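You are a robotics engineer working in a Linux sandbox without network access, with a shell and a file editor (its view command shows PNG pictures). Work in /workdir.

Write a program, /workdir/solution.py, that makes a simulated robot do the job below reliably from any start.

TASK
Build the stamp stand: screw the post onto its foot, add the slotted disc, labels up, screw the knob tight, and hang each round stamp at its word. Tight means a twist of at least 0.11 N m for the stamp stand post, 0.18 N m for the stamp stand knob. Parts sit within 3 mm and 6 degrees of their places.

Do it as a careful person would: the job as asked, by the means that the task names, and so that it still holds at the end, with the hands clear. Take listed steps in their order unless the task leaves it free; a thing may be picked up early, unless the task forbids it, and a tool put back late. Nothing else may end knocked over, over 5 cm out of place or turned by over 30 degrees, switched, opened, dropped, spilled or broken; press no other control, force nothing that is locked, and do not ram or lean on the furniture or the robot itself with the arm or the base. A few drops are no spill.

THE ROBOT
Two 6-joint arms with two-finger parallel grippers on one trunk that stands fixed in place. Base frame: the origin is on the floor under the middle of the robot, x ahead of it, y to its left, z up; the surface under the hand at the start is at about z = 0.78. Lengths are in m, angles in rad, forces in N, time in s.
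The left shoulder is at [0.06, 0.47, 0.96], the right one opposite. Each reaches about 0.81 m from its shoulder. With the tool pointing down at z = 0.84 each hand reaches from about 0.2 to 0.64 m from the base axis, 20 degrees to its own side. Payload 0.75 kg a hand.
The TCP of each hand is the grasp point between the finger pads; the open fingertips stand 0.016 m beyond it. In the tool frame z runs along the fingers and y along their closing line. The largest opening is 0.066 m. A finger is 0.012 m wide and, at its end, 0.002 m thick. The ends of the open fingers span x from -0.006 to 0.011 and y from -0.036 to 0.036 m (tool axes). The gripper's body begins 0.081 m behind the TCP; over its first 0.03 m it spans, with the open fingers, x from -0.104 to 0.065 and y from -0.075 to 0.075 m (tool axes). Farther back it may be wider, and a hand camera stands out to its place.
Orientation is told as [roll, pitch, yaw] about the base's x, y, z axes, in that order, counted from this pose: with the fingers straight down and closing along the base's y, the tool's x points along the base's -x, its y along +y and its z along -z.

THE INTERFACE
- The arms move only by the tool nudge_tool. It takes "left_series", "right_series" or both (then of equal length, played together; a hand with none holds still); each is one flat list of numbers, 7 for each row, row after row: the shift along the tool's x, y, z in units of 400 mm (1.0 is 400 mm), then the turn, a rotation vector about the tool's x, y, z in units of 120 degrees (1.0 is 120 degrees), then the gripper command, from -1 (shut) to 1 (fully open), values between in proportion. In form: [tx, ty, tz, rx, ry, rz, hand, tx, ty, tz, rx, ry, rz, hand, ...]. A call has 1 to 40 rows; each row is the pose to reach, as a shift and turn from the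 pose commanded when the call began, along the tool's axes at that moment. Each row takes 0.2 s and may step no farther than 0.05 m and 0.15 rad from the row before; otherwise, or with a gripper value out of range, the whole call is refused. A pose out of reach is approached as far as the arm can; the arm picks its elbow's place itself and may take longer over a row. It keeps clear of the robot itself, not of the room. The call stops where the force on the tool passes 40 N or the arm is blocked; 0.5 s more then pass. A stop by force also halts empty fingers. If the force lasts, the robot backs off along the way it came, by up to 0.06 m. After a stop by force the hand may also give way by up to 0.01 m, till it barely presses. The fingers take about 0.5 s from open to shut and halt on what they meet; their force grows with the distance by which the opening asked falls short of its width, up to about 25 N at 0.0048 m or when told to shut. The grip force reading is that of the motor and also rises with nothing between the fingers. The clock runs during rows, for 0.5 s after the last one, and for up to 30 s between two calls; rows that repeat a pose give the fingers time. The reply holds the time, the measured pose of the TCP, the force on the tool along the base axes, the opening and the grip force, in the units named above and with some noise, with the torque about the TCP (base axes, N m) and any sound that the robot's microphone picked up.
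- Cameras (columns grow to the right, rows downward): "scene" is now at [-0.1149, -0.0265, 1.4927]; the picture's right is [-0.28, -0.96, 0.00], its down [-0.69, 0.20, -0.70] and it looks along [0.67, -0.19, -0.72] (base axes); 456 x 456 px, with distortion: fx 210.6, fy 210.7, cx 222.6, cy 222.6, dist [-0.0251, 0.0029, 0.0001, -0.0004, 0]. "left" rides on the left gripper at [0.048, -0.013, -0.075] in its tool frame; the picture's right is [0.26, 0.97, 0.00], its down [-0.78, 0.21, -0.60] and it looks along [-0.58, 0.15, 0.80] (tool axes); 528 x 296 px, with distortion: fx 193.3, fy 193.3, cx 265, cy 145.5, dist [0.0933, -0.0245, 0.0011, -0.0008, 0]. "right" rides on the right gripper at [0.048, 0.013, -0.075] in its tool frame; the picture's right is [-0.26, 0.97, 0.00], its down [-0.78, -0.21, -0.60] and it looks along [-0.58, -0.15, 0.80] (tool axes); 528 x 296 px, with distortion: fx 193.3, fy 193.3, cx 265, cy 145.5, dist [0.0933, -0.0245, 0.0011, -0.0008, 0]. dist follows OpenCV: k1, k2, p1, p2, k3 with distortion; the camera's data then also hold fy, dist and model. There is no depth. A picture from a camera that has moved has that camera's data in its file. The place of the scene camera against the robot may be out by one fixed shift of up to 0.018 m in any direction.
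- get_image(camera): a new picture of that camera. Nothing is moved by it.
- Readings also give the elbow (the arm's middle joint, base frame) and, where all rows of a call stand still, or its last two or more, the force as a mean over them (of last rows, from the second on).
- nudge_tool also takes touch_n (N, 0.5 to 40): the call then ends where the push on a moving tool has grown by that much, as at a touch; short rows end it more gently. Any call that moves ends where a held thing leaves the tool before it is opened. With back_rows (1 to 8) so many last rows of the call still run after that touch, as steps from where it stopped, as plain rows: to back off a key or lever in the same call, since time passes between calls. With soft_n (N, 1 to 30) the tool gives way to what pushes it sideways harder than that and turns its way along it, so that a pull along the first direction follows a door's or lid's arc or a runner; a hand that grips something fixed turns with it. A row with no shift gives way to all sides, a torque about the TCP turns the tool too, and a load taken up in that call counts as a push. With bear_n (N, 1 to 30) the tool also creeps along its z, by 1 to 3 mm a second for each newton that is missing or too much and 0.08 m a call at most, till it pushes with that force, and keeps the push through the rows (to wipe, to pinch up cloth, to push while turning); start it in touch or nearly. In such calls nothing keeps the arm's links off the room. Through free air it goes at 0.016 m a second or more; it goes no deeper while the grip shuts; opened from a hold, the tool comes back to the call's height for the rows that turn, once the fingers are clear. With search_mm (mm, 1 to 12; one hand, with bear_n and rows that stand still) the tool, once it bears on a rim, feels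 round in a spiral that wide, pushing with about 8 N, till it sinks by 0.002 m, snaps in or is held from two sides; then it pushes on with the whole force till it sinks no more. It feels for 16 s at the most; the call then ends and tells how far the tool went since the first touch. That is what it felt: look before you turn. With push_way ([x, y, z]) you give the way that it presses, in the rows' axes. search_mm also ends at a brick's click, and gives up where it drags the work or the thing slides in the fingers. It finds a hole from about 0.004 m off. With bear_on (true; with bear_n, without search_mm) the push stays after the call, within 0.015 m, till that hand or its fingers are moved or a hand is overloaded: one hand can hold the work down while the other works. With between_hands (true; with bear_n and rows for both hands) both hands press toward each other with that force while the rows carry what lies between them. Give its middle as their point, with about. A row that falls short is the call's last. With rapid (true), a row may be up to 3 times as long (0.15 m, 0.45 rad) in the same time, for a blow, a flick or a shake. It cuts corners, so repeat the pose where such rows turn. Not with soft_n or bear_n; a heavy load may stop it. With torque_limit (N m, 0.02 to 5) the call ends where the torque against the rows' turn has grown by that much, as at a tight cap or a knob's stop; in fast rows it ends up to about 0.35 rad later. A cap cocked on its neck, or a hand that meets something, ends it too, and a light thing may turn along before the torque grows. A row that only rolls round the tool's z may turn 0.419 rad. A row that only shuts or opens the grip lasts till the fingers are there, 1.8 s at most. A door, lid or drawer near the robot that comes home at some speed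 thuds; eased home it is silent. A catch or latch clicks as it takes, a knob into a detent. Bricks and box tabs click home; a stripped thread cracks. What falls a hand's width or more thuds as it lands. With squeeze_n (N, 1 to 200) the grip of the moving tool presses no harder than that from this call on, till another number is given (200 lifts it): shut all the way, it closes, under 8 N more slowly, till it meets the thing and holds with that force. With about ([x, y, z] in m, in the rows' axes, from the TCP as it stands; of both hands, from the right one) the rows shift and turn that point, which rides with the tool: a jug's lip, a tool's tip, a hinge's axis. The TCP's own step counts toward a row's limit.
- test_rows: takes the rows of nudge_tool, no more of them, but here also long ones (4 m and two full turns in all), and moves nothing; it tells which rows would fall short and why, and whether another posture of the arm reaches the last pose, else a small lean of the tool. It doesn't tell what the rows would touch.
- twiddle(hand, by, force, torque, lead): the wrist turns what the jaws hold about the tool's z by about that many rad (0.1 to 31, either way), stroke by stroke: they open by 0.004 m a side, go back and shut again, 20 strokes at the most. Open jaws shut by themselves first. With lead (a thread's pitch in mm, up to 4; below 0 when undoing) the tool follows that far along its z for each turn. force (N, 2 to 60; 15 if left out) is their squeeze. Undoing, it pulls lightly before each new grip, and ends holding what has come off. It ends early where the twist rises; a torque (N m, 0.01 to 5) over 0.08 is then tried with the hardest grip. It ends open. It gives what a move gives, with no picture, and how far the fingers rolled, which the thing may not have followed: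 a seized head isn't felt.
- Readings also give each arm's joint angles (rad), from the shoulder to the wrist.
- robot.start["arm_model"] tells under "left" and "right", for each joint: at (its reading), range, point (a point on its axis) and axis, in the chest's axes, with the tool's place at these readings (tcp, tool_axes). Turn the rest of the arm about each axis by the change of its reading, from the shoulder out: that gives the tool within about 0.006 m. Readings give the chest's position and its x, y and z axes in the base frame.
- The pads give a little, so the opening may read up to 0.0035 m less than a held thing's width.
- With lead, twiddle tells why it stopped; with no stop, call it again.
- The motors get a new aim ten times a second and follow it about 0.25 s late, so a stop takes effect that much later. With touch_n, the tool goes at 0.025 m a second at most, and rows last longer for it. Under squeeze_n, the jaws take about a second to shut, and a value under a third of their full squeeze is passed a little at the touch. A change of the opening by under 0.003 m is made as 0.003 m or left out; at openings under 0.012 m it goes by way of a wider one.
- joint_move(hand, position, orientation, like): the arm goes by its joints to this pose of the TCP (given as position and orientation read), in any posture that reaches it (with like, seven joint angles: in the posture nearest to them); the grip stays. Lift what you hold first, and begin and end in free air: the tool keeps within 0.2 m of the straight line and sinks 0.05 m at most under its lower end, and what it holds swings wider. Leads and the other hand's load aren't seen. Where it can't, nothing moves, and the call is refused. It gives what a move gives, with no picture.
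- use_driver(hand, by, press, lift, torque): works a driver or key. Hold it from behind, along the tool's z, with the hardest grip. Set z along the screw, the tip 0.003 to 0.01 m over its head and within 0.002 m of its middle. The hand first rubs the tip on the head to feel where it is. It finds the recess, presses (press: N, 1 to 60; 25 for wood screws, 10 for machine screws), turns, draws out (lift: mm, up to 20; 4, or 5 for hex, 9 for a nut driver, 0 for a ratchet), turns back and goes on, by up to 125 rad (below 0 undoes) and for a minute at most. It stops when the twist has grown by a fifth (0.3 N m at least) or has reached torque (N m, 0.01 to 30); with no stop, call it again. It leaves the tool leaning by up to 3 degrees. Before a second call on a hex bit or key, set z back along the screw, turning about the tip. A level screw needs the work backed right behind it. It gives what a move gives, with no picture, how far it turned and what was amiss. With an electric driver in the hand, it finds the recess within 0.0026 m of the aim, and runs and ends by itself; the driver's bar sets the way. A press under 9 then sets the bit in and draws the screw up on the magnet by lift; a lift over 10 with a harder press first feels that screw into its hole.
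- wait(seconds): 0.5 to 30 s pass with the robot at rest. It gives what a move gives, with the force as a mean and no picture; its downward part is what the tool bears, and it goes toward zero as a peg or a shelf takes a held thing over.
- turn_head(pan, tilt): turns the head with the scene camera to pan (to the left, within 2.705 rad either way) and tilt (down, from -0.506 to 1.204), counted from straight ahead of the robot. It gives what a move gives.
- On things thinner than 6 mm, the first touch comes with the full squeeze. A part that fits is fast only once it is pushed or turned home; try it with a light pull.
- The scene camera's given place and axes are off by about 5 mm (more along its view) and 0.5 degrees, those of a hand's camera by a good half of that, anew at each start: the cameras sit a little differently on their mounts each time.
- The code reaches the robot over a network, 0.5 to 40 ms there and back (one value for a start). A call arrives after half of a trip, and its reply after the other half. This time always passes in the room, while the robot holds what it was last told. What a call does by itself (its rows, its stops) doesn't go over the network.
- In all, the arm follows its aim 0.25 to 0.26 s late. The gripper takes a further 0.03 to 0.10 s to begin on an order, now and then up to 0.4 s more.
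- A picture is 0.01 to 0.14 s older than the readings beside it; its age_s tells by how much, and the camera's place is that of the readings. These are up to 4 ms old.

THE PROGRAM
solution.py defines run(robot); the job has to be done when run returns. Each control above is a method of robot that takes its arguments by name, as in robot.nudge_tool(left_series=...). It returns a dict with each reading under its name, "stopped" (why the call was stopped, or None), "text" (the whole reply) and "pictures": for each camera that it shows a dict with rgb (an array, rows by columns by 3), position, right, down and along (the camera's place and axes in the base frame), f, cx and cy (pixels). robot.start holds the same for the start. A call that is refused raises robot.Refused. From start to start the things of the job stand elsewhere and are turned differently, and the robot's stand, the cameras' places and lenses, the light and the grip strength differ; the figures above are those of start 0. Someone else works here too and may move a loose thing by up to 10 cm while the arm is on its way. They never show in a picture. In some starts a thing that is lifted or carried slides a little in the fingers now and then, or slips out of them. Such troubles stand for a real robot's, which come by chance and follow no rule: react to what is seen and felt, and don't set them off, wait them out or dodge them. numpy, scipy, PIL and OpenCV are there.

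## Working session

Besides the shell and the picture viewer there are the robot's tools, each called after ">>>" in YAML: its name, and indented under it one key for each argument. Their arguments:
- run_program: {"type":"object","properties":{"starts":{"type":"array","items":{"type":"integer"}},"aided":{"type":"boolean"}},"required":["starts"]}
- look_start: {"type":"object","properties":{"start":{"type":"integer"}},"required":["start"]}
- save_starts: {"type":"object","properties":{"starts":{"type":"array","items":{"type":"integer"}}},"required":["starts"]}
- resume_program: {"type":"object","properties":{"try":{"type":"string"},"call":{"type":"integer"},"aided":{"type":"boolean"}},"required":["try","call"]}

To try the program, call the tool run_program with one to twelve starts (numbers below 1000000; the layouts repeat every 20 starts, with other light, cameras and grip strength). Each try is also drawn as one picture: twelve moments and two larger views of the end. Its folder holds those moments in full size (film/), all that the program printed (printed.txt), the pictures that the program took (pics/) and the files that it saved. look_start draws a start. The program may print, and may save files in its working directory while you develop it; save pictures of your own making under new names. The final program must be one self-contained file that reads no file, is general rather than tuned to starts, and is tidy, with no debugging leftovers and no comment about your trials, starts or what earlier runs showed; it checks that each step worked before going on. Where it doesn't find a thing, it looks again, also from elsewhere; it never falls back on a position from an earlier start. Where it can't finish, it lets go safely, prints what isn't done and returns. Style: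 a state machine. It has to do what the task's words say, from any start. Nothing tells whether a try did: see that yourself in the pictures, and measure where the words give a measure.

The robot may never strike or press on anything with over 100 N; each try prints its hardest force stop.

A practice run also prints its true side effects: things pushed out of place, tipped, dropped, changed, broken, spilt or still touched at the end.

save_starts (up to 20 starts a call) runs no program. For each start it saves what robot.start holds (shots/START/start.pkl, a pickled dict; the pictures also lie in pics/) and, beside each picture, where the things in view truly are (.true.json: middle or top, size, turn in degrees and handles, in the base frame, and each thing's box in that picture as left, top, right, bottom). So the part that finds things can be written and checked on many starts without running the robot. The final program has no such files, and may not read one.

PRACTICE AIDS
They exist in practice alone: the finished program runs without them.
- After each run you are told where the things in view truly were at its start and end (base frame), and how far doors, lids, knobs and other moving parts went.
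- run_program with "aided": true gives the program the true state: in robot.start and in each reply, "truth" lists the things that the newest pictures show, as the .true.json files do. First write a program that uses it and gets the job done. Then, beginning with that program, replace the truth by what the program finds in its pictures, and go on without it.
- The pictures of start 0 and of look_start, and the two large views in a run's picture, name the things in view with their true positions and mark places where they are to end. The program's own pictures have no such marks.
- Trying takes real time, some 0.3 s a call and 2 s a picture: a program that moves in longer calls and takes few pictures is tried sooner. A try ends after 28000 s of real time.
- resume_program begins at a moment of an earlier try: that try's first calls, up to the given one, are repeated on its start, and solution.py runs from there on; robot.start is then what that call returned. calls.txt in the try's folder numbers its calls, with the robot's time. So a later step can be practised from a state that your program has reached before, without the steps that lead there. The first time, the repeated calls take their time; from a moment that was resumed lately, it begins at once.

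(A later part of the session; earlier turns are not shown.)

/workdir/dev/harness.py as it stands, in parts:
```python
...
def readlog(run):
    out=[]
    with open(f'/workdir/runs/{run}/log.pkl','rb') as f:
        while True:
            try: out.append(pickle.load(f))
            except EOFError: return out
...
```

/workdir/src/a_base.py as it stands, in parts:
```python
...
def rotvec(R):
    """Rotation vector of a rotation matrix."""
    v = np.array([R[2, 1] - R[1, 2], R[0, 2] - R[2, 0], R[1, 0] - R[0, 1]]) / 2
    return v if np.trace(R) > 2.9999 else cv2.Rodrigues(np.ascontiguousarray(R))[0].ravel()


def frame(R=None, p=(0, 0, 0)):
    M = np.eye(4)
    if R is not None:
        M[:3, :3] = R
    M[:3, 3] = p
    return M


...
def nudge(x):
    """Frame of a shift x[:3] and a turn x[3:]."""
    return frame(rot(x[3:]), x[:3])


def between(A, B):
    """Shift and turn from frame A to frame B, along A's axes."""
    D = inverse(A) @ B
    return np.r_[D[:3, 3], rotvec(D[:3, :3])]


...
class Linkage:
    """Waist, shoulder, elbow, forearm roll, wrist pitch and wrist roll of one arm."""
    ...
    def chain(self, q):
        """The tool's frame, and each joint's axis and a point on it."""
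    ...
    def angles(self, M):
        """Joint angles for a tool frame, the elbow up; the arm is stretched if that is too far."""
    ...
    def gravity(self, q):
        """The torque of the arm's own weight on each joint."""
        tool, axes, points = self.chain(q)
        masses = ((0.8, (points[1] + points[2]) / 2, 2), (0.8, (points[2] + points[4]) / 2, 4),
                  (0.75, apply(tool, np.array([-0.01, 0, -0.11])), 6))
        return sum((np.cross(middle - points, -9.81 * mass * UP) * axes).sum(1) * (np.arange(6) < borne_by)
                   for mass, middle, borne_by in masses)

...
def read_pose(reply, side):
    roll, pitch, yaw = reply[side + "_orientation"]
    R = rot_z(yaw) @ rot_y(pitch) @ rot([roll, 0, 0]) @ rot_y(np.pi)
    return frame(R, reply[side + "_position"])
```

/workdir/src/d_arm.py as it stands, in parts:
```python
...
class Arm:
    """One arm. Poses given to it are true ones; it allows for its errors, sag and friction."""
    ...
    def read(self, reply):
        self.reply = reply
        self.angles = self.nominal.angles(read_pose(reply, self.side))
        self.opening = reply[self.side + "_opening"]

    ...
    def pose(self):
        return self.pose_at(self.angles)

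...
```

>>> run_program:
  starts: [0,7,12,14]

```text
start 0: the program ran to its end; ended at 129 s after 101 calls; force stops 0; side effects: none; picture: runs/007_start0/film.png
truly, at the start (base frame, m): stamp stand foot middle [0.334, -0.17, 0.797], turned 91.0 degrees; slotted disc middle [0.351, -0.49, 0.79], turned -37.0 degrees; void stamp middle [0.305, -0.077, 0.814], turned -112.0 degrees; rush stamp middle [0.382, -0.266, 0.814], turned -115.0 degrees; due stamp middle [0.387, 0.038, 0.814], turned -161.0 degrees; posted stamp middle [0.268, -0.319, 0.814], turned -77.0 degrees; sent stamp middle [0.383, -0.026, 0.814], turned -148.0 degrees; copy stamp middle [0.46, -0.331, 0.814], turned -96.0 degrees; audit stamp middle [0.268, 0.042, 0.814], turned -114.0 degrees; draft stamp middle [0.366, -0.321, 0.814], turned -105.0 degrees; final stamp middle [0.309, -0.013, 0.814], turned -56.0 degrees; credit stamp middle [0.328, 0.072, 0.814], turned 27.0 degrees; stamp stand post middle [0.356, 0.121, 0.838], turned -62.0 degrees; stamp stand knob middle [0.305, 0.129, 0.789], turned -114.0 degrees; rubber stamp middle [0.54, -0.34, 0.817], turned -90.0 degrees; rubber stamp middle [0.54, -0.26, 0.817], turned -94.0 degrees
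truly, at the end (base frame, m): stamp stand foot middle [0.334, -0.17, 0.797], turned 91.0 degrees; slotted disc middle [0.351, -0.49, 0.79], turned -37.0 degrees; void stamp middle [0.305, -0.077, 0.814], turned -112.0 degrees; rush stamp middle [0.382, -0.266, 0.814], turned -115.0 degrees; due stamp middle [0.387, 0.038, 0.814], turned -161.0 degrees; posted stamp middle [0.268, -0.319, 0.814], turned -77.0 degrees; sent stamp middle [0.383, -0.026, 0.814], turned -148.0 degrees; copy stamp middle [0.46, -0.331, 0.814], turned -96.0 degrees; audit stamp middle [0.268, 0.042, 0.814], turned -114.0 degrees; draft stamp middle [0.366, -0.321, 0.814], turned -105.0 degrees; final stamp middle [0.309, -0.013, 0.814], turned -56.0 degrees; credit stamp middle [0.328, 0.072, 0.814], turned 27.0 degrees; stamp stand post middle [0.356, 0.121, 0.838], turned -62.0 degrees; stamp stand knob middle [0.305, 0.129, 0.789], turned -114.0 degrees; blunt pencil middle [0.522, -0.503, 0.784], turned -92.0 degrees; rubber stamp middle [0.54, -0.34, 0.817], turned -90.0 degrees
truly, parts that move: seal embosser lever turns from 0 (shut) to 50 (open) degrees: -0 at the start, -0 to -0 on the way, -0 at the end; badge slot punch lever turns from 0 (shut) to 50 (open) degrees: -0 at the start, -0 to -0 on the way, -0 at the end
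 0.58] miss 0.29
right 5 [ 0.4  -0.04  0.99] t3.7 err [  1.32  -1.19 -13.69  -3.86  10.45   2.36] drift [ 0.11  0.73 -1.69 -0.    0.95  0.11] miss 4.79
right 6 [ 0.27 -0.21  0.99] t4.4 err [-1.66  1.18 -2.35 -2.9   1.44 -2.95] drift [0. 0. 0. 0. 0. 0.] miss 1.22
right 7 [ 0.42 -0.22  0.99] t3.2 err [ 2.39 -0.66  3.77 -4.24 -0.01 -1.57] drift [ 0.   -0.08 -0.55  0.    0.62  0.07] miss 1.16
    fix [-0.91  4.73 -5.4   0.92  1.81 -0.34] miss 1.18
    fix [-0.94 -5.93  6.45  0.4  -2.94 -0.52] miss 1.34
    fix [ 0.02 -2.4   0.63  0.53 -0.78  0.7 ] miss 0.88
    fix [ 0.34  3.02 -2.07 -0.54  1.5  -0.32] miss 0.77
right 8 [ 0.46 -0.26  0.98] t3.0 err [ 0.73  0.98 -1.84 -5.31 -0.18  0.49] drift [-0.06 -0.04  0.06 -0.31  0.17  2.01] miss 0.94
right 9 [ 0.36 -0.4   0.99] t4.2 err [-0.16  2.46 -2.61 -2.97 -0.71 -1.6 ] drift [-1.16 -0.36  0.04  0.99  0.61  0.58] miss 1.12
right 10 [ 0.41 -0.47  0.97] t4.6 err [ 0.48  0.39  3.07 -2.88  1.49 -2.45] drift [-0.27 -0.22 -0.41 -0.02  0.59 -0.34] miss 1.40
    fix [-0.15  0.33 -0.49 -2.35  0.01  7.22] miss 0.59
    fix [ 0.44 -1.26  2.18 -2.38  1.67  1.04] miss 0.99
    fix [ 0.42 -1.28  1.61 -0.97  0.8   0.7 ] miss 0.62
    fix [ 0.42 -1.47  1.17 -0.95  1.43  0.62] miss 0.67
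right 11 [ 0.33 -0.51  0.95] t6.6 err [-0.68  2.19  0.71  8.92 -4.85 -2.1 ] drift [-0.52  0.09 -0.06  0.31  0.04 -0.7 ] miss 1.14
right 12 [ 0.46 -0.49  0.96] t4.0 err [-0.66  1.77 -4.33  2.31  7.23 -0.41] drift [ 1.14 -0.44 -0.99 -1.36  0.96 -1.26] miss 1.32
[ 0.23 -2.86 -0.13 -1.93  9.68  1.54] [-0.18  2.73 -3.38 -3.57 -7.96 -1.19]
[0, 0, -0.03] [-1.14  0.68 -0.53  0.24  3.85 -1.24] [ 0.6 -0.4  0.1  0.   4.  -0. ] [3.5, 0.0, 1.4]
[0.003, 0, 0] [-0.21 -0.77  2.15  0.   -1.38 -2.21] [ 0.4 -0.1  0.3 -0.  -0.  -2. ] [0.8, -0.4, -0.4]
[-0.003, 0.002, 0] [ 4.2  -0.32  1.17 -2.37 -2.72  5.25] [-0.1  1.1  0.2  2.  -2.   0. ] [0.6, -0.4, -0.8]
[0, 0, 0.002] [ 0.86 -0.54  0.72 -0.34 -5.18  1.01] [-0.8  0.3  0.   0.  -5.   0. ] [0.6, 0.2, -1.6]
[0, 0, -0.004] [-1.64  0.48  1.58  0.07 -1.07 -1.67] [ 0.3 -0.6  0.6  0.   1.  -0. ] [-0.9, 0.5, -1.1]
[0.02, 0.02, 0] [-4.6  -1.46  2.05  1.97 -2.79 -7.44] [-0.1 -1.4 -0.  -2.  -2.  -2. ] [-3.7, -1.1, -1.8]
[0, 0, -0.012] [ 1.1  -1.05  0.01  0.36  4.02 -3.06] [ 0.8   0.4  -0.4   0.01  3.   -4.  ] [-2.9, -1.6, -0.7]
[-0.001, -0.001, 0] [ 1.07 -1.36 -1.04 -0.61 -2.56  1.35] [-0.9  0.4 -0.8  0.  -5.  -0. ] [-1.2, 1.4, -0.8]
[0, 0, 0.03] [-0.18 -1.67  0.14 -0.57 -3.44 -1.97] [-0.7 -0.1 -0.6 -0.  -5.  -2. ] [0.9, 0.2, -1.0]

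start 7: the program ran to its end; ended at 127 s after 98 calls; force stops 0; side effects: none; picture: runs/007_start7/film.png
truly, at the start (base frame, m): stamp stand foot middle [0.453, -0.173, 0.797], turned -134.0 degrees; slotted disc middle [0.384, -0.527, 0.79], turned -85.0 degrees; void stamp middle [0.321, -0.065, 0.814], turned -72.0 degrees; rush stamp middle [0.391, -0.356, 0.814], turned -62.0 degrees; due stamp middle [0.516, 0.099, 0.814], turned 34.0 degrees; posted stamp middle [0.446, -0.405, 0.814], turned -1.0 degrees; sent stamp middle [0.411, -0.059, 0.814], turned 14.0 degrees; copy stamp middle [0.514, -0.307, 0.814], turned 15.0 degrees; audit stamp middle [0.408, 0.1, 0.814], turned -85.0 degrees; draft stamp middle [0.333, -0.215, 0.814], turned -65.0 degrees; final stamp middle [0.3, -0.124, 0.814], turned 107.0 degrees; credit stamp middle [0.296, 0.022, 0.814], turned -98.0 degrees; stamp stand post middle [0.458, 0.13, 0.838], turned -52.0 degrees; stamp stand knob middle [0.317, 0.123, 0.789], turned 43.0 degrees; seal embosser lever middle [0.659, 0.01, 0.899], turned to -0.0 degrees (shut 0.0, open 50.0); rubber stamp middle [0.59, -0.34, 0.817], turned -90.0 degrees
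truly, at the end (base frame, m): stamp stand foot middle [0.453, -0.173, 0.797], turned -134.0 degrees; slotted disc middle [0.384, -0.527, 0.79], turned -85.0 degrees; void stamp middle [0.321, -0.065, 0.814], turned -72.0 degrees; rush stamp middle [0.391, -0.356, 0.814], turned -62.0 degrees; due stamp middle [0.516, 0.099, 0.814], turned 34.0 degrees; posted stamp middle [0.446, -0.405, 0.814], turned -1.0 degrees; sent stamp middle [0.411, -0.059, 0.814], turned 14.0 degrees; copy stamp middle [0.514, -0.307, 0.814], turned 15.0 degrees; audit stamp middle [0.408, 0.1, 0.814], turned -85.0 degrees; draft stamp middle [0.333, -0.215, 0.814], turned -65.0 degrees; final stamp middle [0.3, -0.124, 0.814], turned 107.0 degrees; credit stamp middle [0.296, 0.022, 0.814], turned -98.0 degrees; stamp stand post middle [0.458, 0.13, 0.838], turned -52.0 degrees; stamp stand knob middle [0.317, 0.123, 0.789], turned 43.0 degrees; blunt pencil middle [0.572, -0.503, 0.784], turned -92.0 degrees; rubber stamp middle [0.59, -0.34, 0.817], turned -90.0 degrees
truly, parts that move: seal embosser lever turns from 0 (shut) to 50 (open) degrees: -0 at the start, -0 to -0 on the way, -0 at the end; badge slot punch lever turns from 0 (shut) to 50 (open) degrees: -0 at the start, -0 to -0 on the way, -0 at the end
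1.57  5.25 -1.36] miss 0.68
    fix [ 1.11 -2.48  5.42  0.27 -7.41 -1.04] miss 0.76
right 5 [ 0.4  -0.04  0.99] t3.7 err [ 0.31 -8.13 10.38 -1.28 -4.78  3.83] drift [ 0.14 -1.15  1.78  0.32 -1.58  0.2 ] miss 1.67
right 6 [ 0.27 -0.21  0.99] t4.3 err [ 0.64  1.16 -4.95 -3.7   3.43  1.55] drift [0. 0. 0. 0. 0. 0.] miss 1.37
right 7 [ 0.42 -0.22  0.99] t3.2 err [ 0.1   0.29  2.15 -2.43  4.42  3.16] drift [-0.23  0.57 -1.23 -0.03  0.68 -0.15] miss 1.43
    fix [ 0.14 -1.1  -5.35 -2.57 -1.39  2.27] miss 2.40
    fix [-0.24 -0.41  2.89  3.3  -0.76 -3.94] miss 0.93
    fix [-0.42  4.48 -1.7   1.03  0.95 -4.2 ] miss 1.49
    fix [-0.55  1.64 -2.21 -0.13  2.65  2.94] miss 0.32
right 8 [ 0.46 -0.26  0.98] t3.0 err [ 0.18 -0.53 -0.25 -5.96 -5.73 -0.8 ] drift [-0.09 -0.38  0.88 -0.   -0.51 -0.04] miss 1.57
right 9 [ 0.36 -0.4   0.99] t4.2 err [ 2.31  3.45 -3.89 -4.55  1.22  3.27] drift [-0.24 -0.47  0.16  0.    0.31 -0.24] miss 0.86
right 10 [ 0.41 -0.47  0.97] t4.6 err [-3.4   1.06  3.09 -1.22  2.41 -6.47] drift [ 0.66  0.35 -0.46 -1.37 -1.19  0.88] miss 2.10
    fix [ 1.38 -0.52 -0.25  0.13  2.9  -2.62] miss 0.75
    fix [ 0.37 -0.55  0.39 -0.36  4.58  4.42] miss 1.04
    fix [ 0.24 -1.26  0.48 -0.67 -0.59  3.28] miss 0.32
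right 11 [ 0.33 -0.51  0.95] t6.6 err [ 2.91  1.27  2.4   1.37 -9.45  5.77] drift [ 0.88 -0.16  0.11 -1.76 -0.34  3.92] miss 1.28
right 12 [ 0.46 -0.49  0.96] t3.9 err [-1.17 -1.34  0.31  0.95 -2.17 -4.58] drift [ 0.   -0.15 -0.43 -0.02  0.58 -0.08] miss 0.63
[ 1.07 -4.41 -1.53 -0.22  8.37  3.3 ] [ 0.54  6.11 -0.68 -3.12 -7.7  -1.65]
[0, 0, -0.03] [ 1.06  2.27  0.31 -2.04  0.53 -0.04] [ 0.3  0.   0.9  2.   3.  -2. ] [3.3, -0.1, -1.2]
[0.003, 0, 0] [ 0.55 -0.11 -0.22 -2.04  3.43 -0.56] [ 0.6 -0.2 -0.1  2.   3.  -2. ] [-0.6, 0.7, -1.0]
[-0.003, 0.002, 0] [-0.96 -3.9   2.25  2.09 -0.46 -1.88] [ 0.5 -0.  -0.8 -2.  -2.  -0. ] [1.4, 0.2, 0.3]
[0, 0, 0.002] [-0.5  -0.93  1.24  2.08 -2.43 -1.41] [-0.1  0.2 -0.  -2.  -2.  -0. ] [-2.1, 0.0, -1.3]
[0, 0, -0.004] [-1.43  1.53 -0.2  -2.1   0.78 -2.5 ] [ 0.1 -0.9  0.5  2.   2.  -2. ] [1.3, 0.4, -0.7]
[0.02, 0.02, 0] [ 1.93  2.57 -1.41  0.   -1.16 -0.07] [-0.5  0.8  0.6 -0.  -0.  -2. ] [-2.6, -0.8, -2.7]
[0, 0, -0.012] [-0.24 -2.41 -1.78 -0.48  0.22 -2.02] [-0.7 -0.1 -1.4 -0.  -4.  -2. ] [4.5, 1.3, 1.2]
[-0.001, -0.001, 0] [-1.74  1.1  -2.7  -0.23 -0.39 -5.63] [-1.  -0.6 -0.3 -0.  -2.  -4. ] [4.2, 0.3, 0.1]
[0, 0, 0.03] [-0.59  0.06 -1.51  1.7  -2.73 -5.23] [-1.    0.2  -0.4  -2.01 -4.   -4.  ] [0.7, -0.1, 0.2]

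start 12: the program ran to its end; ended at 119 s after 93 calls; force stops 0; side effects: none; picture: runs/007_start12/film.png
truly, at the start (base frame, m): stamp stand foot middle [0.366, -0.201, 0.797], turned 107.0 degrees; slotted disc middle [0.363, -0.493, 0.79], turned -138.0 degrees; void stamp middle [0.401, -0.077, 0.814], turned 22.0 degrees; rush stamp middle [0.388, -0.323, 0.814], turned -73.0 degrees; due stamp middle [0.43, 0.07, 0.814], turned -51.0 degrees; posted stamp middle [0.284, -0.326, 0.814], turned -89.0 degrees; sent stamp middle [0.42, -0.023, 0.814], turned -84.0 degrees; copy stamp middle [0.454, -0.34, 0.814], turned -102.0 degrees; audit stamp middle [0.303, 0.082, 0.814], turned -27.0 degrees; draft stamp middle [0.329, -0.323, 0.814], turned -84.0 degrees; final stamp middle [0.251, -0.033, 0.814], turned -99.0 degrees; credit stamp middle [0.3, -0.024, 0.814], turned 13.0 degrees; stamp stand post middle [0.358, -0.019, 0.838], turned -91.0 degrees; stamp stand knob middle [0.43, 0.193, 0.789], turned -11.0 degrees; seal embosser lever middle [0.609, 0.01, 0.899], turned to -0.0 degrees (shut 0.0, open 50.0); seal embosser middle [0.595, 0.01, 0.824], turned -90.0 degrees
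truly, at the end (base frame, m): stamp stand foot middle [0.366, -0.201, 0.797], turned 107.0 degrees; slotted disc middle [0.363, -0.493, 0.79], turned -138.0 degrees; void stamp middle [0.401, -0.077, 0.814], turned 22.0 degrees; rush stamp middle [0.388, -0.323, 0.814], turned -73.0 degrees; due stamp middle [0.43, 0.07, 0.814], turned -51.0 degrees; posted stamp middle [0.284, -0.326, 0.814], turned -89.0 degrees; sent stamp middle [0.42, -0.023, 0.814], turned -84.0 degrees; copy stamp middle [0.454, -0.34, 0.814], turned -102.0 degrees; audit stamp middle [0.303, 0.082, 0.814], turned -27.0 degrees; draft stamp middle [0.329, -0.323, 0.814], turned -84.0 degrees; final stamp middle [0.251, -0.033, 0.814], turned -99.0 degrees; credit stamp middle [0.3, -0.024, 0.814], turned 13.0 degrees; stamp stand post middle [0.358, -0.019, 0.838], turned -91.0 degrees; stamp stand knob middle [0.43, 0.193, 0.789], turned -11.0 degrees; blunt pencil middle [0.522, -0.503, 0.784], turned -92.0 degrees; rubber stamp middle [0.54, -0.34, 0.817], turned -90.0 degrees
truly, parts that move: seal embosser lever turns from 0 (shut) to 50 (open) degrees: -0 at the start, -0 to -0 on the way, -0 at the end; badge slot punch lever turns from 0 (shut) to 50 (open) degrees: -0 at the start, -0 to -0 on the way, -0 at the end
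.   -2.24  1.57] miss 0.98
    fix [ 0.7  -5.35 -0.5   0.79  0.08 -2.49] miss 2.73
    fix [-0.25 -3.35  3.35 -1.6  -3.67  1.74] miss 0.74
right 5 [ 0.4  -0.04  0.99] t3.6 err [ 1.3  -2.18 -4.73  2.57  5.64 -1.52] drift [ 0.44 -1.65  0.33 -1.29 -1.21  0.21] miss 3.61
right 6 [ 0.27 -0.21  0.99] t4.3 err [-1.9   6.32 -4.8   0.3   1.29 -1.98] drift [-0.19 -0.08  0.78 -0.   -0.7  -0.19] miss 1.61
right 7 [ 0.42 -0.21  0.99] t3.1 err [ 2.09 -3.81  8.79 -1.97 -5.25 -2.04] drift [-0.18 -0.31 -0.52 -0.02  0.85 -0.08] miss 1.40
    fix [ 0.07  3.11  0.6  -0.18  1.16  3.04] miss 1.53
    fix [-0.48 -0.98 -1.98  0.7   0.26 -3.59] miss 1.07
    fix [ 0.65  2.15  0.29 -1.96 -1.37 -1.2 ] miss 1.14
    fix [-1.43 -2.11 -0.22  1.08 -0.72 -0.65] miss 1.09
right 8 [ 0.46 -0.26  0.98] t2.9 err [ 0.95  0.76 -0.8  -4.33 -3.88 -1.54] drift [0. 0. 0. 0. 0. 0.] miss 1.09
right 9 [ 0.37 -0.4   0.99] t4.2 err [ 1.78  1.54 -1.26 -4.95 -1.73 -2.16] drift [ 0.07 -0.23  0.59 -0.   -0.36  0.08] miss 0.77
right 10 [ 0.41 -0.47  0.97] t4.5 err [-1.55  1.53  2.78  1.26  4.58  0.85] drift [ 0.53 -0.78  0.67 -1.53 -1.33 -0.21] miss 2.02
    fix [-0.95  0.77 -2.44 -0.15  2.13  0.93] miss 0.62
    fix [-0.24  0.   -0.97  1.08 -0.16 -0.48] miss 0.39
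right 11 [ 0.33 -0.51  0.95] t6.6 err [ 3.03  1.85 -1.04 -0.69 -2.74 11.33] drift [ 0.44 -0.07  0.05 -0.87 -0.16  1.95] miss 1.00
right 12 [ 0.46 -0.49  0.96] t3.9 err [-0.74 -0.33  0.93  3.72  0.29  0.22] drift [ 0.   -0.43  0.37 -0.    0.06 -0.  ] miss 0.60
[ 1.04 -1.64 -2.38  0.02  8.05  1.5 ] [ 0.66  2.64 -4.95 -1.5  -7.32 -2.07]
[0, 0, -0.03] [-0.83  0.98  1.31  0.42  4.7  -1.02] [ 1.4 -0.3  0.7  0.   7.   0. ] [-1.4, 0.4, -0.5]
[0.003, 0, 0] [-0.61  2.17 -0.32  0.12  0.16 -0.66] [-0.  -0.2  0.7  0.   2.   0. ] [0.5, -0.7, 0.3]
[-0.003, 0.002, 0] [ 0.8  -5.86  4.13 -0.33 -3.26 -1.05] [ 0.5  0.2 -1.  -0.  -5.  -2. ] [-2.5, -1.0, -1.6]
[0, 0, 0.002] [-3.04 -0.34  0.09  3.13 -2.93 -1.4 ] [-0.6 -0.5 -0.1 -3.  -3.   3. ] [-2.9, 0.2, -2.0]
[0, 0, -0.004] [-1.86 -2.48  1.1   2.23  1.27 -4.85] [ 0.5 -0.3 -0.6 -2.   0.  -2. ] [-1.5, -0.7, -0.3]
[0.02, 0.02, 0] [ 0.46  2.33  1.15 -1.96 -1.27 -0.7 ] [ 0.2 -0.2  1.2  2.   2.  -2. ] [0.6, 0.6, -0.9]
[0, 0, -0.012] [ 0.87 -1.21  0.62  5.59  0.05 -3.69] [ 0.3  1.3 -0.3 -5.   0.  -2. ] [-2.1, 0.9, -1.5]
[-0.001, -0.001, 0] [ 1.91  1.7  -3.18 -4.47  1.93  5.96] [-0.6  0.  -0.2  4.   0.   2. ] [0.9, 0.3, -1.1]
[0, 0, 0.03] [-0.93 -1.21  2.02 -1.91  1.4   1.78] [ 0.8 -0.8  0.1  2.   2.   2. ] [-2.1, -0.5, -2.2]

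start 14: the program ran to its end; ended at 129 s after 99 calls; force stops 0; side effects: none; picture: runs/007_start14/film.png
truly, at the start (base frame, m): stamp stand foot middle [0.312, -0.305, 0.797], turned 1.0 degrees; slotted disc middle [0.361, -0.564, 0.79], turned -38.0 degrees; void stamp middle [0.365, -0.18, 0.814], turned -69.0 degrees; rush stamp middle [0.437, -0.301, 0.814], turned -121.0 degrees; due stamp middle [0.4, -0.05, 0.814], turned -85.0 degrees; posted stamp middle [0.258, -0.404, 0.814], turned -108.0 degrees; sent stamp middle [0.449, -0.105, 0.814], turned -68.0 degrees; copy stamp middle [0.437, -0.367, 0.814], turned -93.0 degrees; audit stamp middle [0.259, -0.031, 0.814], turned -173.0 degrees; draft stamp middle [0.312, -0.397, 0.814], turned -68.0 degrees; final stamp middle [0.264, -0.13, 0.814], turned -42.0 degrees; credit stamp middle [0.336, -0.076, 0.814], turned -112.0 degrees; stamp stand post middle [0.467, 0.041, 0.838], turned -61.0 degrees; stamp stand knob middle [0.301, 0.028, 0.789], turned 73.0 degrees; postal scale tare key middle [0.502, 0.405, 0.81], slid to -0.0 (shut 0.0, open 0.002); postal scale middle [0.58, 0.46, 0.799], turned -90.0 degrees
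truly, at the end (base frame, m): stamp stand foot middle [0.312, -0.305, 0.797], turned 1.0 degrees; slotted disc middle [0.361, -0.564, 0.79], turned -38.0 degrees; void stamp middle [0.365, -0.18, 0.814], turned -69.0 degrees; rush stamp middle [0.437, -0.301, 0.814], turned -121.0 degrees; due stamp middle [0.4, -0.05, 0.814], turned -85.0 degrees; posted stamp middle [0.258, -0.404, 0.814], turned -108.0 degrees; sent stamp middle [0.449, -0.105, 0.814], turned -68.0 degrees; copy stamp middle [0.437, -0.367, 0.814], turned -93.0 degrees; audit stamp middle [0.259, -0.031, 0.814], turned -173.0 degrees; draft stamp middle [0.312, -0.397, 0.814], turned -68.0 degrees; final stamp middle [0.264, -0.13, 0.814], turned -42.0 degrees; credit stamp middle [0.336, -0.076, 0.814], turned -112.0 degrees; stamp stand post middle [0.467, 0.041, 0.838], turned -61.0 degrees; stamp stand knob middle [0.301, 0.028, 0.789], turned 73.0 degrees; rubber stamp middle [0.54, -0.44, 0.817], turned -90.0 degrees; rubber stamp middle [0.54, -0.36, 0.817], turned -94.0 degrees
truly, parts that move: postal scale tare key slides from 0 (shut) to 2 (open) mm: -0 at the start, -0 to -0 on the way, -0 at the end; seal embosser lever turns from 0 (shut) to 50 (open) degrees: -0 at the start, -0 to -0 on the way, -0 at the end; badge slot punch lever turns from 0 (shut) to 50 (open) degrees: -0 at the start, -0 to -0 on the way, -0 at the end
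right 5 [ 0.4  -0.04  0.99] t3.6 err [-0.45 -2.73  1.95 -1.63 -3.96  3.02] drift [ 0.11  0.69 -1.61 -0.    0.92  0.11] miss 1.23
right 6 [ 0.27 -0.21  0.99] t4.4 err [-1.61 -0.74 -0.55 -4.01 -1.85  1.38] drift [-0.23  0.2  -0.23  0.    0.03 -0.23] miss 1.56
right 7 [ 0.42 -0.22  0.99] t3.2 err [ 1.18 -3.04  3.32 -2.56 -0.04 -0.44] drift [ 0.   -0.04 -0.28  0.    0.31  0.04] miss 0.99
    fix [ 1.25  4.76 -3.33 -3.32  4.9   1.43] miss 1.15
    fix [-1.49  0.47 -1.9   2.59  3.75  2.18] miss 0.55
    fix [ 1.98 -0.06  1.49 -0.05 -2.1   2.24] miss 0.96
    fix [ 0.32 -0.46 -0.34  1.09  1.79  0.89] miss 0.59
right 8 [ 0.46 -0.26  0.98] t3.0 err [-0.28  0.98 -1.85 -3.46  1.14  0.82] drift [ 0.26 -1.24  2.01 -1.17 -2.45  0.72] miss 0.92
right 9 [ 0.36 -0.4   0.99] t4.2 err [ 1.12  1.02 -1.11 -7.53  0.05  4.84] drift [-1.53  0.29 -0.32  1.98  0.58 -2.04] miss 1.24
right 10 [ 0.41 -0.47  0.97] t4.6 err [-3.54  3.58 -0.2  -3.17  1.31 -4.39] drift [ 0.55  0.14 -0.07 -2.1  -0.68  0.92] miss 2.36
    fix [ 0.16 -4.22 -0.59 -1.72  0.93 -0.06] miss 1.73
    fix [ 0.41  1.67 -0.51  0.03  2.31  2.58] miss 0.51
    fix [ 0.44 -3.64  4.47 -0.79 -0.91 -3.19] miss 1.11
    fix [-1.52  0.51  0.77  1.57 -3.26 -1.55] miss 0.66
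right 11 [ 0.33 -0.51  0.95] t6.6 err [ 4.34  7.   -0.7   1.58 -7.88  4.88] drift [-0.3  -0.88  0.86  1.07 -1.85 -1.07] miss 2.22
right 12 [ 0.46 -0.49  0.96] t4.0 err [ 0.36 -7.04  3.38 -1.3   4.99 -2.19] drift [ 0.2   0.21 -1.03  0.06  0.84  0.08] miss 3.17
[ 1.6  -4.35  1.19  2.3   7.94  0.9 ] [-0.76  2.34 -0.51 -5.31 -8.12 -1.78]
[0, 0, -0.03] [-0.4   4.26 -0.1   2.92  6.7   1.33] [ 1.5   0.3   1.5  -2.02 11.    3.01] [-1.8, -0.1, -1.5]
[0.003, 0, 0] [ 0.46  1.52 -2.8  -0.13 -0.73  4.52] [-1.   0.2 -0.2  0.  -2.   4. ] [-0.6, 0.6, -1.8]
[-0.003, 0.002, 0] [ 1.61  0.86 -1.51 -0.29 -3.34  3.74] [-1.1  0.6 -0.1  0.  -4.   2. ] [2.1, -0.8, -0.5]
[0, 0, 0.002] [-0.5  -2.5  -0.73  2.08  1.12 -1.4 ] [-0.1  0.2 -1.1 -2.  -2.  -0. ] [0.8, 0.5, -0.7]
[0, 0, -0.004] [-0.37 -3.44  4.25  2.37  1.06  2.57] [ 1.5  0.2 -0.1 -2.   2.   4. ] [-6.5, -0.4, -2.1]
[0.02, 0.02, 0] [-0.78  4.41 -1.42 -1.94 -0.77  6.04] [-0.5  -0.6   1.3   1.99  2.01  6.  ] [0.0, -0.2, -1.6]
[0, 0, -0.012] [ 0.52  0.06 -0.09  2.24 -0.19 -0.5 ] [ 0.   0.6 -0.  -2.  -0.   0. ] [4.4, -0.6, 0.4]
[-0.001, -0.001, 0] [-1.59 -0.04 -0.3   1.76 -3.84 -2.41] [-0.9 -0.2 -0.1 -2.  -4.  -0. ] [6.6, 2.1, 0.8]
[0, 0, 0.03] [-2.35 -0.29  0.4   2.14 -0.32 -3.15] [ 0.  -0.5 -0.  -2.   0.  -0. ] [0.4, 0.0, -1.2]
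```

```bash
cd /workdir/dev; cat > u9.py <<'E'
from harness import *
from d_arm import *
L=readlog(sys.argv[1]); k=Linkage([.06,-.47,.96]); C=None; last=None; U=np.array([.4]*3+[np.radians(120)]*3)
np.set_printoptions(precision=1,suppress=True,linewidth=220,formatter={'float':'{:5.1f}'.format})
for n,name,a,r in L:
    if name=='joint_move' and a['hand']=='right': C=read_pose({'right_position':a['position'],'right_orientation':a['orientation']},'right'); print('jm',(k.angles(read_pose(r,'right'))-k.angles(C))*1000)
    if 'right_position' not in r: continue
    q=k.angles(read_pose(r,'right')); qj=np.array(r['right_joint angles'])[[0,1,3,4,5,6]]
    if name=='nudge_tool' and 'right_series' in a:
        rows=np.array(a['right_series']).reshape(-1,7); P=[C@nudge(x[:6]*U) for x in rows]; C=P[-1]
        if n>int(sys.argv[2]): print(n,'%2d'%len(rows),'edge',(q-k.angles(P[-2]))*1000,'moved',np.clip((q-last)*1000,-99,99),'q-qj',(q-qj)*1000,r['right_orientation'],k.gravity(q)[1:3])
    last=q
E
python3 u9.py 007_start0 58
```

```text
jm [ -1.1  14.6   6.7   2.2   3.4   0.8]
59 14 edge [  0.0  31.9  -3.6   1.9   2.3  -3.3] moved [-14.9 -99.0  99.0   1.0 -99.0  99.0] q-qj [  0.9   0.1  -2.3  -0.9   1.0   1.7] [-0.002, -0.002, 0.002] [  4.1   3.3]
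62  8 edge [  2.9   0.2  17.6  -2.5  -1.6   3.0] moved [-99.0  99.0 -99.0  99.0  99.0 -99.0] q-qj [  0.2  -1.5  -0.1  -0.3  -0.9   1.6] [-0.005, 0.174, -0.171] [  6.5   3.3]
65  3 edge [  1.3   5.1  11.1  -0.2   2.6   0.2] moved [ -3.3   5.5  -8.6   5.2   1.2   1.2] q-qj [  0.9  -0.1  -0.3  -1.2   0.9   0.9] [0.0, 0.176, -0.175] [  6.5   3.3]
66  3 edge [ -2.1  38.6   3.6   1.6  -0.9   0.0] moved [ -0.0 -10.7  11.8  -0.5  -4.7  -0.2] q-qj [  0.8   0.2  -0.4   0.3   1.1   2.7] [0.002, 0.173, -0.175] [  6.5   3.3]
67  3 edge [ -2.3   0.8  14.3   1.1  -2.4   1.2] moved [  1.0   3.5  -5.8   0.1   2.2   1.2] q-qj [ -0.2  -2.2  -0.3   0.4  -0.7   0.9] [0.002, 0.173, -0.175] [  6.5   3.3]
68  3 edge [ -0.0   4.5  12.1  -0.0  -0.7   0.2] moved [  0.3   5.4  -2.7  -1.1   2.3  -1.0] q-qj [  0.1   0.2  -3.0  -0.6   1.6  -0.1] [-0.002, 0.176, -0.174] [  6.5   3.3]
69  7 edge [  2.3  39.3  -1.5   0.9   2.5   4.0] moved [-45.7 -99.0  99.0 -99.0 -99.0 -99.0] q-qj [ -0.6  -0.0  -1.3  -0.5   1.0  -0.3] [-0.004, -0.178, 0.002] [  5.9   3.5]
72 13 edge [  1.9  29.8  -4.0   0.4  -1.1  -4.0] moved [-99.0 -99.0  99.0  93.8  89.0  99.0] q-qj [  0.2  -0.4  -1.0  -1.0   1.2   1.0] [0.0, -0.003, -1.045] [  3.7   3.3]
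75 15 edge [  2.4   0.9  15.2   2.0  -1.6  -6.0] moved [-99.0  99.0 -99.0 -99.0  79.2  99.0] q-qj [  0.1  -1.0   0.5  -1.5   2.0   1.3] [-0.002, -0.18, -2.265] [  4.8   3.1]
78  3 edge [ -0.2  18.2  13.8   1.3  -1.6   2.0] moved [ -0.4   0.2  -3.1   0.6  -2.1  10.0] q-qj [ -0.5  -0.0  -0.1  -0.9   0.5   0.9] [0.003, -0.176, -2.276] [  4.8   3.1]
79  3 edge [  0.4  33.7  -1.5  -0.3  -0.2   4.9] moved [  0.6  -1.6   2.7  -0.0   1.7  -6.2] q-qj [  0.1   0.4  -0.4  -0.9   2.2   1.7] [0.0, -0.178, -2.269] [  4.8   3.1]
80  3 edge [  2.7  -0.5  15.5  -1.8  -0.8   1.7] moved [ -0.0  -0.0  -0.6   1.4  -0.9  -0.3] q-qj [  0.0   0.4  -1.0  -0.5   1.3   1.4] [0.0, -0.176, -2.269] [  4.8   3.1]
81  3 edge [  3.2  -2.2  16.2  -2.5   0.4   1.7] moved [  0.0  -0.2  -0.4   0.0   0.6  -0.1] q-qj [  0.0   0.2   0.6  -0.5  -0.0   1.3] [0.0, -0.176, -2.269] [  4.8   3.1]
82 25 edge [  2.6  20.0  -0.7  -1.8   1.6   2.5] moved [-99.0 -99.0  99.0  99.0 -99.0 -99.0] q-qj [  0.9  -1.0   0.2  -1.2  -0.9   4.9] [0.007, -0.44, -0.006] [  1.8   3.4]
85 12 edge [ -3.0   2.8  11.6   2.9   4.3   2.7] moved [ 99.0  99.0 -99.0 -99.0  99.0  -8.5] q-qj [  0.0   0.2  -0.9   1.2  -0.2   0.6] [0.004, 0.44, 0.349] [  6.7   3.1]
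88  8 edge [ -2.2  34.3  -2.7   0.6   2.3  -1.7] moved [ 40.9 -99.0  99.0  99.0 -99.0  99.0] q-qj [  0.1   0.3  -1.3   0.3   1.4   0.2] [0.005, 0.0, -0.002] [  4.8   3.2]
89  3 edge [  0.9  -1.4  -0.3   1.9   2.7  -0.3] moved [ -2.5   1.0   3.3  -3.0  -1.2  -1.4] q-qj [ -0.4  -0.7  -0.1   0.3   0.2  -1.2] [0.002, 0.003, -0.002] [  4.8   3.2]
90  3 edge [ -4.0  16.5  13.5   1.1   1.3  -1.2] moved [  0.3   0.1  -1.9  -2.4  -2.1  -0.9] q-qj [ -0.2  -0.6   0.1  -0.1   1.1  -0.1] [0.0, -0.001, 0.0] [  4.8   3.2]
91  3 edge [ -1.9  17.2   5.9  -0.5   2.5   2.9] moved [  4.1   0.7  -0.5  -0.0  -0.2   4.1] q-qj [ -0.0   0.1  -0.4  -0.1   1.0  -0.0] [0.0, -0.001, 0.0] [  4.8   3.2]
92  3 edge [  4.0  33.8  -0.9  -2.6   2.2   6.1] moved [  0.0  -1.4   0.4  -2.1   1.1   0.8] q-qj [  0.0   0.7  -2.1  -0.2   1.1   0.8] [-0.002, -0.001, 0.0] [  4.8   3.2]
93  6 edge [  3.4  -0.6  -1.7  -1.7   5.5   0.3] moved [ -3.7  40.6  57.2   2.4 -92.9  -4.5] q-qj [  0.4   1.3  -0.9   0.2   2.2   0.3] [0.0, 0.004, 0.0] [  4.9   3.1]
94  4 edge [ -2.8  -1.4  15.3  -0.3   1.9  -0.6] moved [  0.5   7.5  -9.3  -0.2  -2.2  -1.4] q-qj [  0.8  -0.3   0.8  -0.0   0.0   0.8] [0.0, 0.0, 0.002] [  4.9   3.1]
95  4 edge [  1.4  34.3  -0.4  -2.7   1.6   3.3] moved [ 10.4  -8.1  10.5  -2.4  -4.3  13.5] q-qj [  0.2   0.6   0.3  -0.4  -1.3   1.3] [-0.002, -0.002, 0.0] [  4.9   3.1]
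96  3 edge [  4.6  33.8  15.4  -2.1  -2.9   6.1] moved [ -3.3  -3.1  -4.0   2.0   4.0  -4.2] q-qj [  0.9  -1.5   0.3  -0.3  -0.3   3.0] [0.0, -0.005, 0.0] [  4.9   3.1]
97  4 edge [  2.7  -0.8   0.8  -0.4   1.4   1.7] moved [ -2.5   6.8   7.9   0.4  -8.8  -2.7] q-qj [  0.4  -1.6   1.3   0.1  -2.0   1.4] [0.0, 0.001, 0.0] [  4.9   3.1]
98  6 edge [ -4.6  -1.7  17.3   1.7  -3.3  -6.6] moved [ 46.1  62.2 -87.7   1.9  22.3  43.3] q-qj [ -0.5  -0.4  -1.5   2.0   1.3  -0.4] [0.002, -0.002, 0.002] [  5.2   3.1]
99  4 edge [ -1.7  -2.2   0.3   1.7   5.7  -5.0] moved [  5.7  17.7  17.9  -1.6 -30.5   4.4] q-qj [ -0.8  -1.7  -0.6   0.4  -0.2  -1.0] [0.0, 0.003, 0.004] [  5.3   3.1]
100  3 edge [  4.2  34.9  -0.8  -0.8   1.9   2.2] moved [ -2.4  -3.5   3.6  -1.0  -8.0   2.1] q-qj [  0.8  -0.2   1.0  -0.6  -1.1   3.1] [0.0, -0.005, 0.0] [  5.3   3.1]
101  6 edge [  3.7  33.1  17.0  -0.7  -6.0  -1.1] moved [ -1.3 -41.2 -51.6   0.0  92.8  -3.3] q-qj [  1.6   0.5   0.4  -0.6  -0.3   0.8] [0.0, -0.005, 0.002] [  5.2   3.2]
```

```bash
cd /workdir; python3 - <<'E'
s=open('src/d_arm.py').read()
s=s.replace('''        self.reply = reply
        self.angles = self.nominal.angles(read_pose(reply, self.side))
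        self.opening''','''        """Takes the joint angles that best suit both the joints' and the tool's readings."""
        self.reply = reply
        mirror = -1 if self.side == "left" else 1
        angles = np.delete(reply[self.side + "_joint angles"], 2) * [mirror, 1, 1, mirror, 1, mirror]
        tool, axes, points = self.nominal.chain(angles)
        measured = read_pose(reply, self.side)
        J = np.vstack([np.cross(axes, tool[:3, 3] - points).T / 0.0001, axes.T / 0.001, np.eye(6) / 0.0005])
        error = np.r_[(measured - tool)[:3, 3] / 0.0001, rotvec(measured[:3, :3] @ tool[:3, :3].T) / 0.001, np.zeros(6)]
        self.angles = angles + np.linalg.lstsq(J, error, rcond=None)[0]
        self.opening''')
open('src/d_arm.py','w').write(s)
E
cd dev; cat > u10.py <<'E'
from harness import *
from d_arm import *
U=np.array([.4]*3+[np.radians(120)]*3)
class Rb: pass
for run in sys.argv[1:]:
  L=readlog(run); rb=Rb(); rb.start=L[0][3]
  for side in('right','left'):
    A=Arm(rb,side); k=A.nominal; rows_=[]; B=[]; res=[]
    for n,name,a,r in L:
        if name=='joint_move' and a['hand']==side: C=read_pose({'r_position':a['position'],'r_orientation':a['orientation']},'r')
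        if name=='get_image' and a['camera']==side:
            p=r['pictures'][side]; Cm=frame(np.array([p['right'],p['down'],p['along']]).T,p['position']); B.append(between(k.pose(A.angles)@A.given_mount,Cm))
        if 'right_position' not in r: continue
        last=A.angles; A.read(r); q=A.angles
        mirror=-1 if side=='left' else 1; res.append(q-np.delete(r[side+"_joint angles"],2)*[mirror,1,1,mirror,1,mirror])
        if name=='nudge_tool' and side+'_series' in a:
            P=[C@nudge(x[:6]*U) for x in np.array(a[side+'_series']).reshape(-1,7)]; C=P[-1]
            d=k.angles(P[-2])-k.angles(P[-4]) if len(P)>3 else q-last
            rows_.append(np.r_[q-k.angles(P[-2]),np.where((abs(d)>.003)&(d*(q-last)>0),np.sign(d),0),k.gravity(q)])
    R=np.array(rows_); out=[]
    for j in range(6):
        ok=R[:,6+j]!=0; s=R[ok,6+j]; t=R[ok,12+j]; e=R[ok,j]*1000
        if ok.sum()<6: out.append('-'); continue
        X=np.stack([t*0+1,t,-s,-s*t] if j==1 else [t*0+1,t,-s] if j in(3,4) else [t*0+1,-s],1); x=np.linalg.lstsq(X,e,rcond=None)[0]
        out.append(f'j{j}: {np.round(x,1).tolist()} sd{np.std(e-X@x):.1f}')
    print(run,side[0],len(R),' | '.join(out)); print('     cam sd',np.std(B,0)*1000,'q res',np.mean(res,0)*1000,np.std(res,0)*1000)
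E
python3 u10.py 007_start0 007_start7 007_start12 007_start14
```

```text
007_start0 r 43 j0: [-0.0, 1.8] sd1.3 | j1: [4.9, 2.5, 9.5, 1.5] sd1.6 | j2: [6.7, 7.4] sd2.6 | j3: [0.3, 19.2, -0.3] sd1.0 | j4: [0.2, -3.3, 1.8] sd2.7 | j5: [-0.4, 2.0] sd2.8
     cam sd [0.77 0.56 0.43 0.53 0.56 0.67] q res [-0.   -0.21 -0.26  0.08 -0.05  0.13] [0.36 0.44 0.44 0.25 0.41 0.17]
007_start0 l 16 j0: [0.2, 2.3] sd1.0 | j1: [23.5, 0.3, -6.9, 4.0] sd4.0 | j2: [5.8, 6.7] sd4.2 | j3: [-0.8, 23.2, 0.8] sd1.0 | j4: [-1.2, 17.4, -1.7] sd2.5 | j5: [0.9, 3.4] sd2.4
     cam sd [0.26 0.4  0.36 0.49 0.51 0.4 ] q res [ 0.06 -0.47 -0.04 -0.12  0.3  -0.25] [0.36 0.35 0.32 0.24 0.41 0.22]
007_start7 r 40 j0: [0.3, 1.9] sd1.5 | j1: [9.7, 2.0, 5.9, 2.6] sd1.9 | j2: [6.7, 9.6] sd3.0 | j3: [-1.0, 26.9, 1.2] sd1.4 | j4: [-0.6, -0.4, 0.2] sd2.0 | j5: [-0.8, 0.8] sd3.2
     cam sd [0.81 0.94 0.68 0.59 0.49 0.6 ] q res [-0.19 -0.64 -0.21  0.03  0.2   0.16] [0.47 0.39 0.43 0.25 0.38 0.14]
007_start7 l 16 j0: [-0.5, 1.6] sd0.8 | j1: [23.5, 0.1, -12.2, 4.4] sd3.3 | j2: [8.7, 8.0] sd6.1 | - | j4: [-2.5, 43.4, -0.0] sd3.5 | j5: [1.6, 3.0] sd2.1
     cam sd [0.48 0.46 0.22 0.42 0.57 0.46] q res [-0.12 -0.36 -0.13 -0.11  0.14 -0.11] [0.34 0.41 0.45 0.26 0.31 0.19]
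007_start12 r 35 j0: [0.5, 1.8] sd1.5 | j1: [7.6, 2.1, 6.3, 2.0] sd1.8 | j2: [5.8, 7.0] sd2.2 | j3: [-0.3, 31.0, 0.8] sd2.0 | j4: [0.7, 3.5, 1.2] sd1.7 | j5: [-0.2, 2.1] sd3.6
     cam sd [0.79 0.75 0.56 1.17 1.23 0.86] q res [ 0.07 -0.24 -0.19  0.13  0.02  0.13] [0.39 0.53 0.34 0.21 0.33 0.15]
007_start12 l 16 j0: [0.1, 1.6] sd0.7 | j1: [-11.8, 4.9, 20.5, 0.2] sd2.4 | j2: [7.0, 5.9] sd3.5 | j3: [-0.1, 16.3, 0.3] sd1.4 | j4: [-2.2, 11.4, -1.9] sd3.5 | j5: [1.7, 2.7] sd1.5
     cam sd [0.31 0.36 0.27 1.23 1.41 1.14] q res [ 0.1  -0.27 -0.25 -0.03 -0.03 -0.19] [0.39 0.35 0.31 0.2  0.25 0.19]
007_start14 r 41 j0: [-0.2, 1.4] sd1.2 | j1: [6.9, 2.3, 6.8, 2.3] sd2.2 | j2: [6.7, 7.2] sd2.0 | j3: [-0.1, 15.4, 0.2] sd1.5 | j4: [-0.2, 0.5, -0.4] sd2.2 | j5: [-0.3, 1.0] sd2.6
     cam sd [0.61 0.71 0.54 0.78 0.89 0.9 ] q res [-0.1  -0.1  -0.3   0.15 -0.12  0.23] [0.45 0.48 0.45 0.29 0.4  0.22]
007_start14 l 16 j0: [0.1, 1.4] sd0.8 | j1: [10.7, 2.2, 3.1, 2.7] sd3.4 | j2: [4.3, 5.3] sd4.0 | j3: [-0.9, 7.7, 0.9] sd2.0 | j4: [0.9, 10.5, 0.7] sd3.9 | j5: [0.2, 1.5] sd1.5
     cam sd [0.46 0.33 0.21 1.17 0.22 0.39] q res [-0.03 -0.42 -0.24 -0.13  0.08 -0.11] [0.33 0.38 0.23 0.23 0.27 0.13]
```

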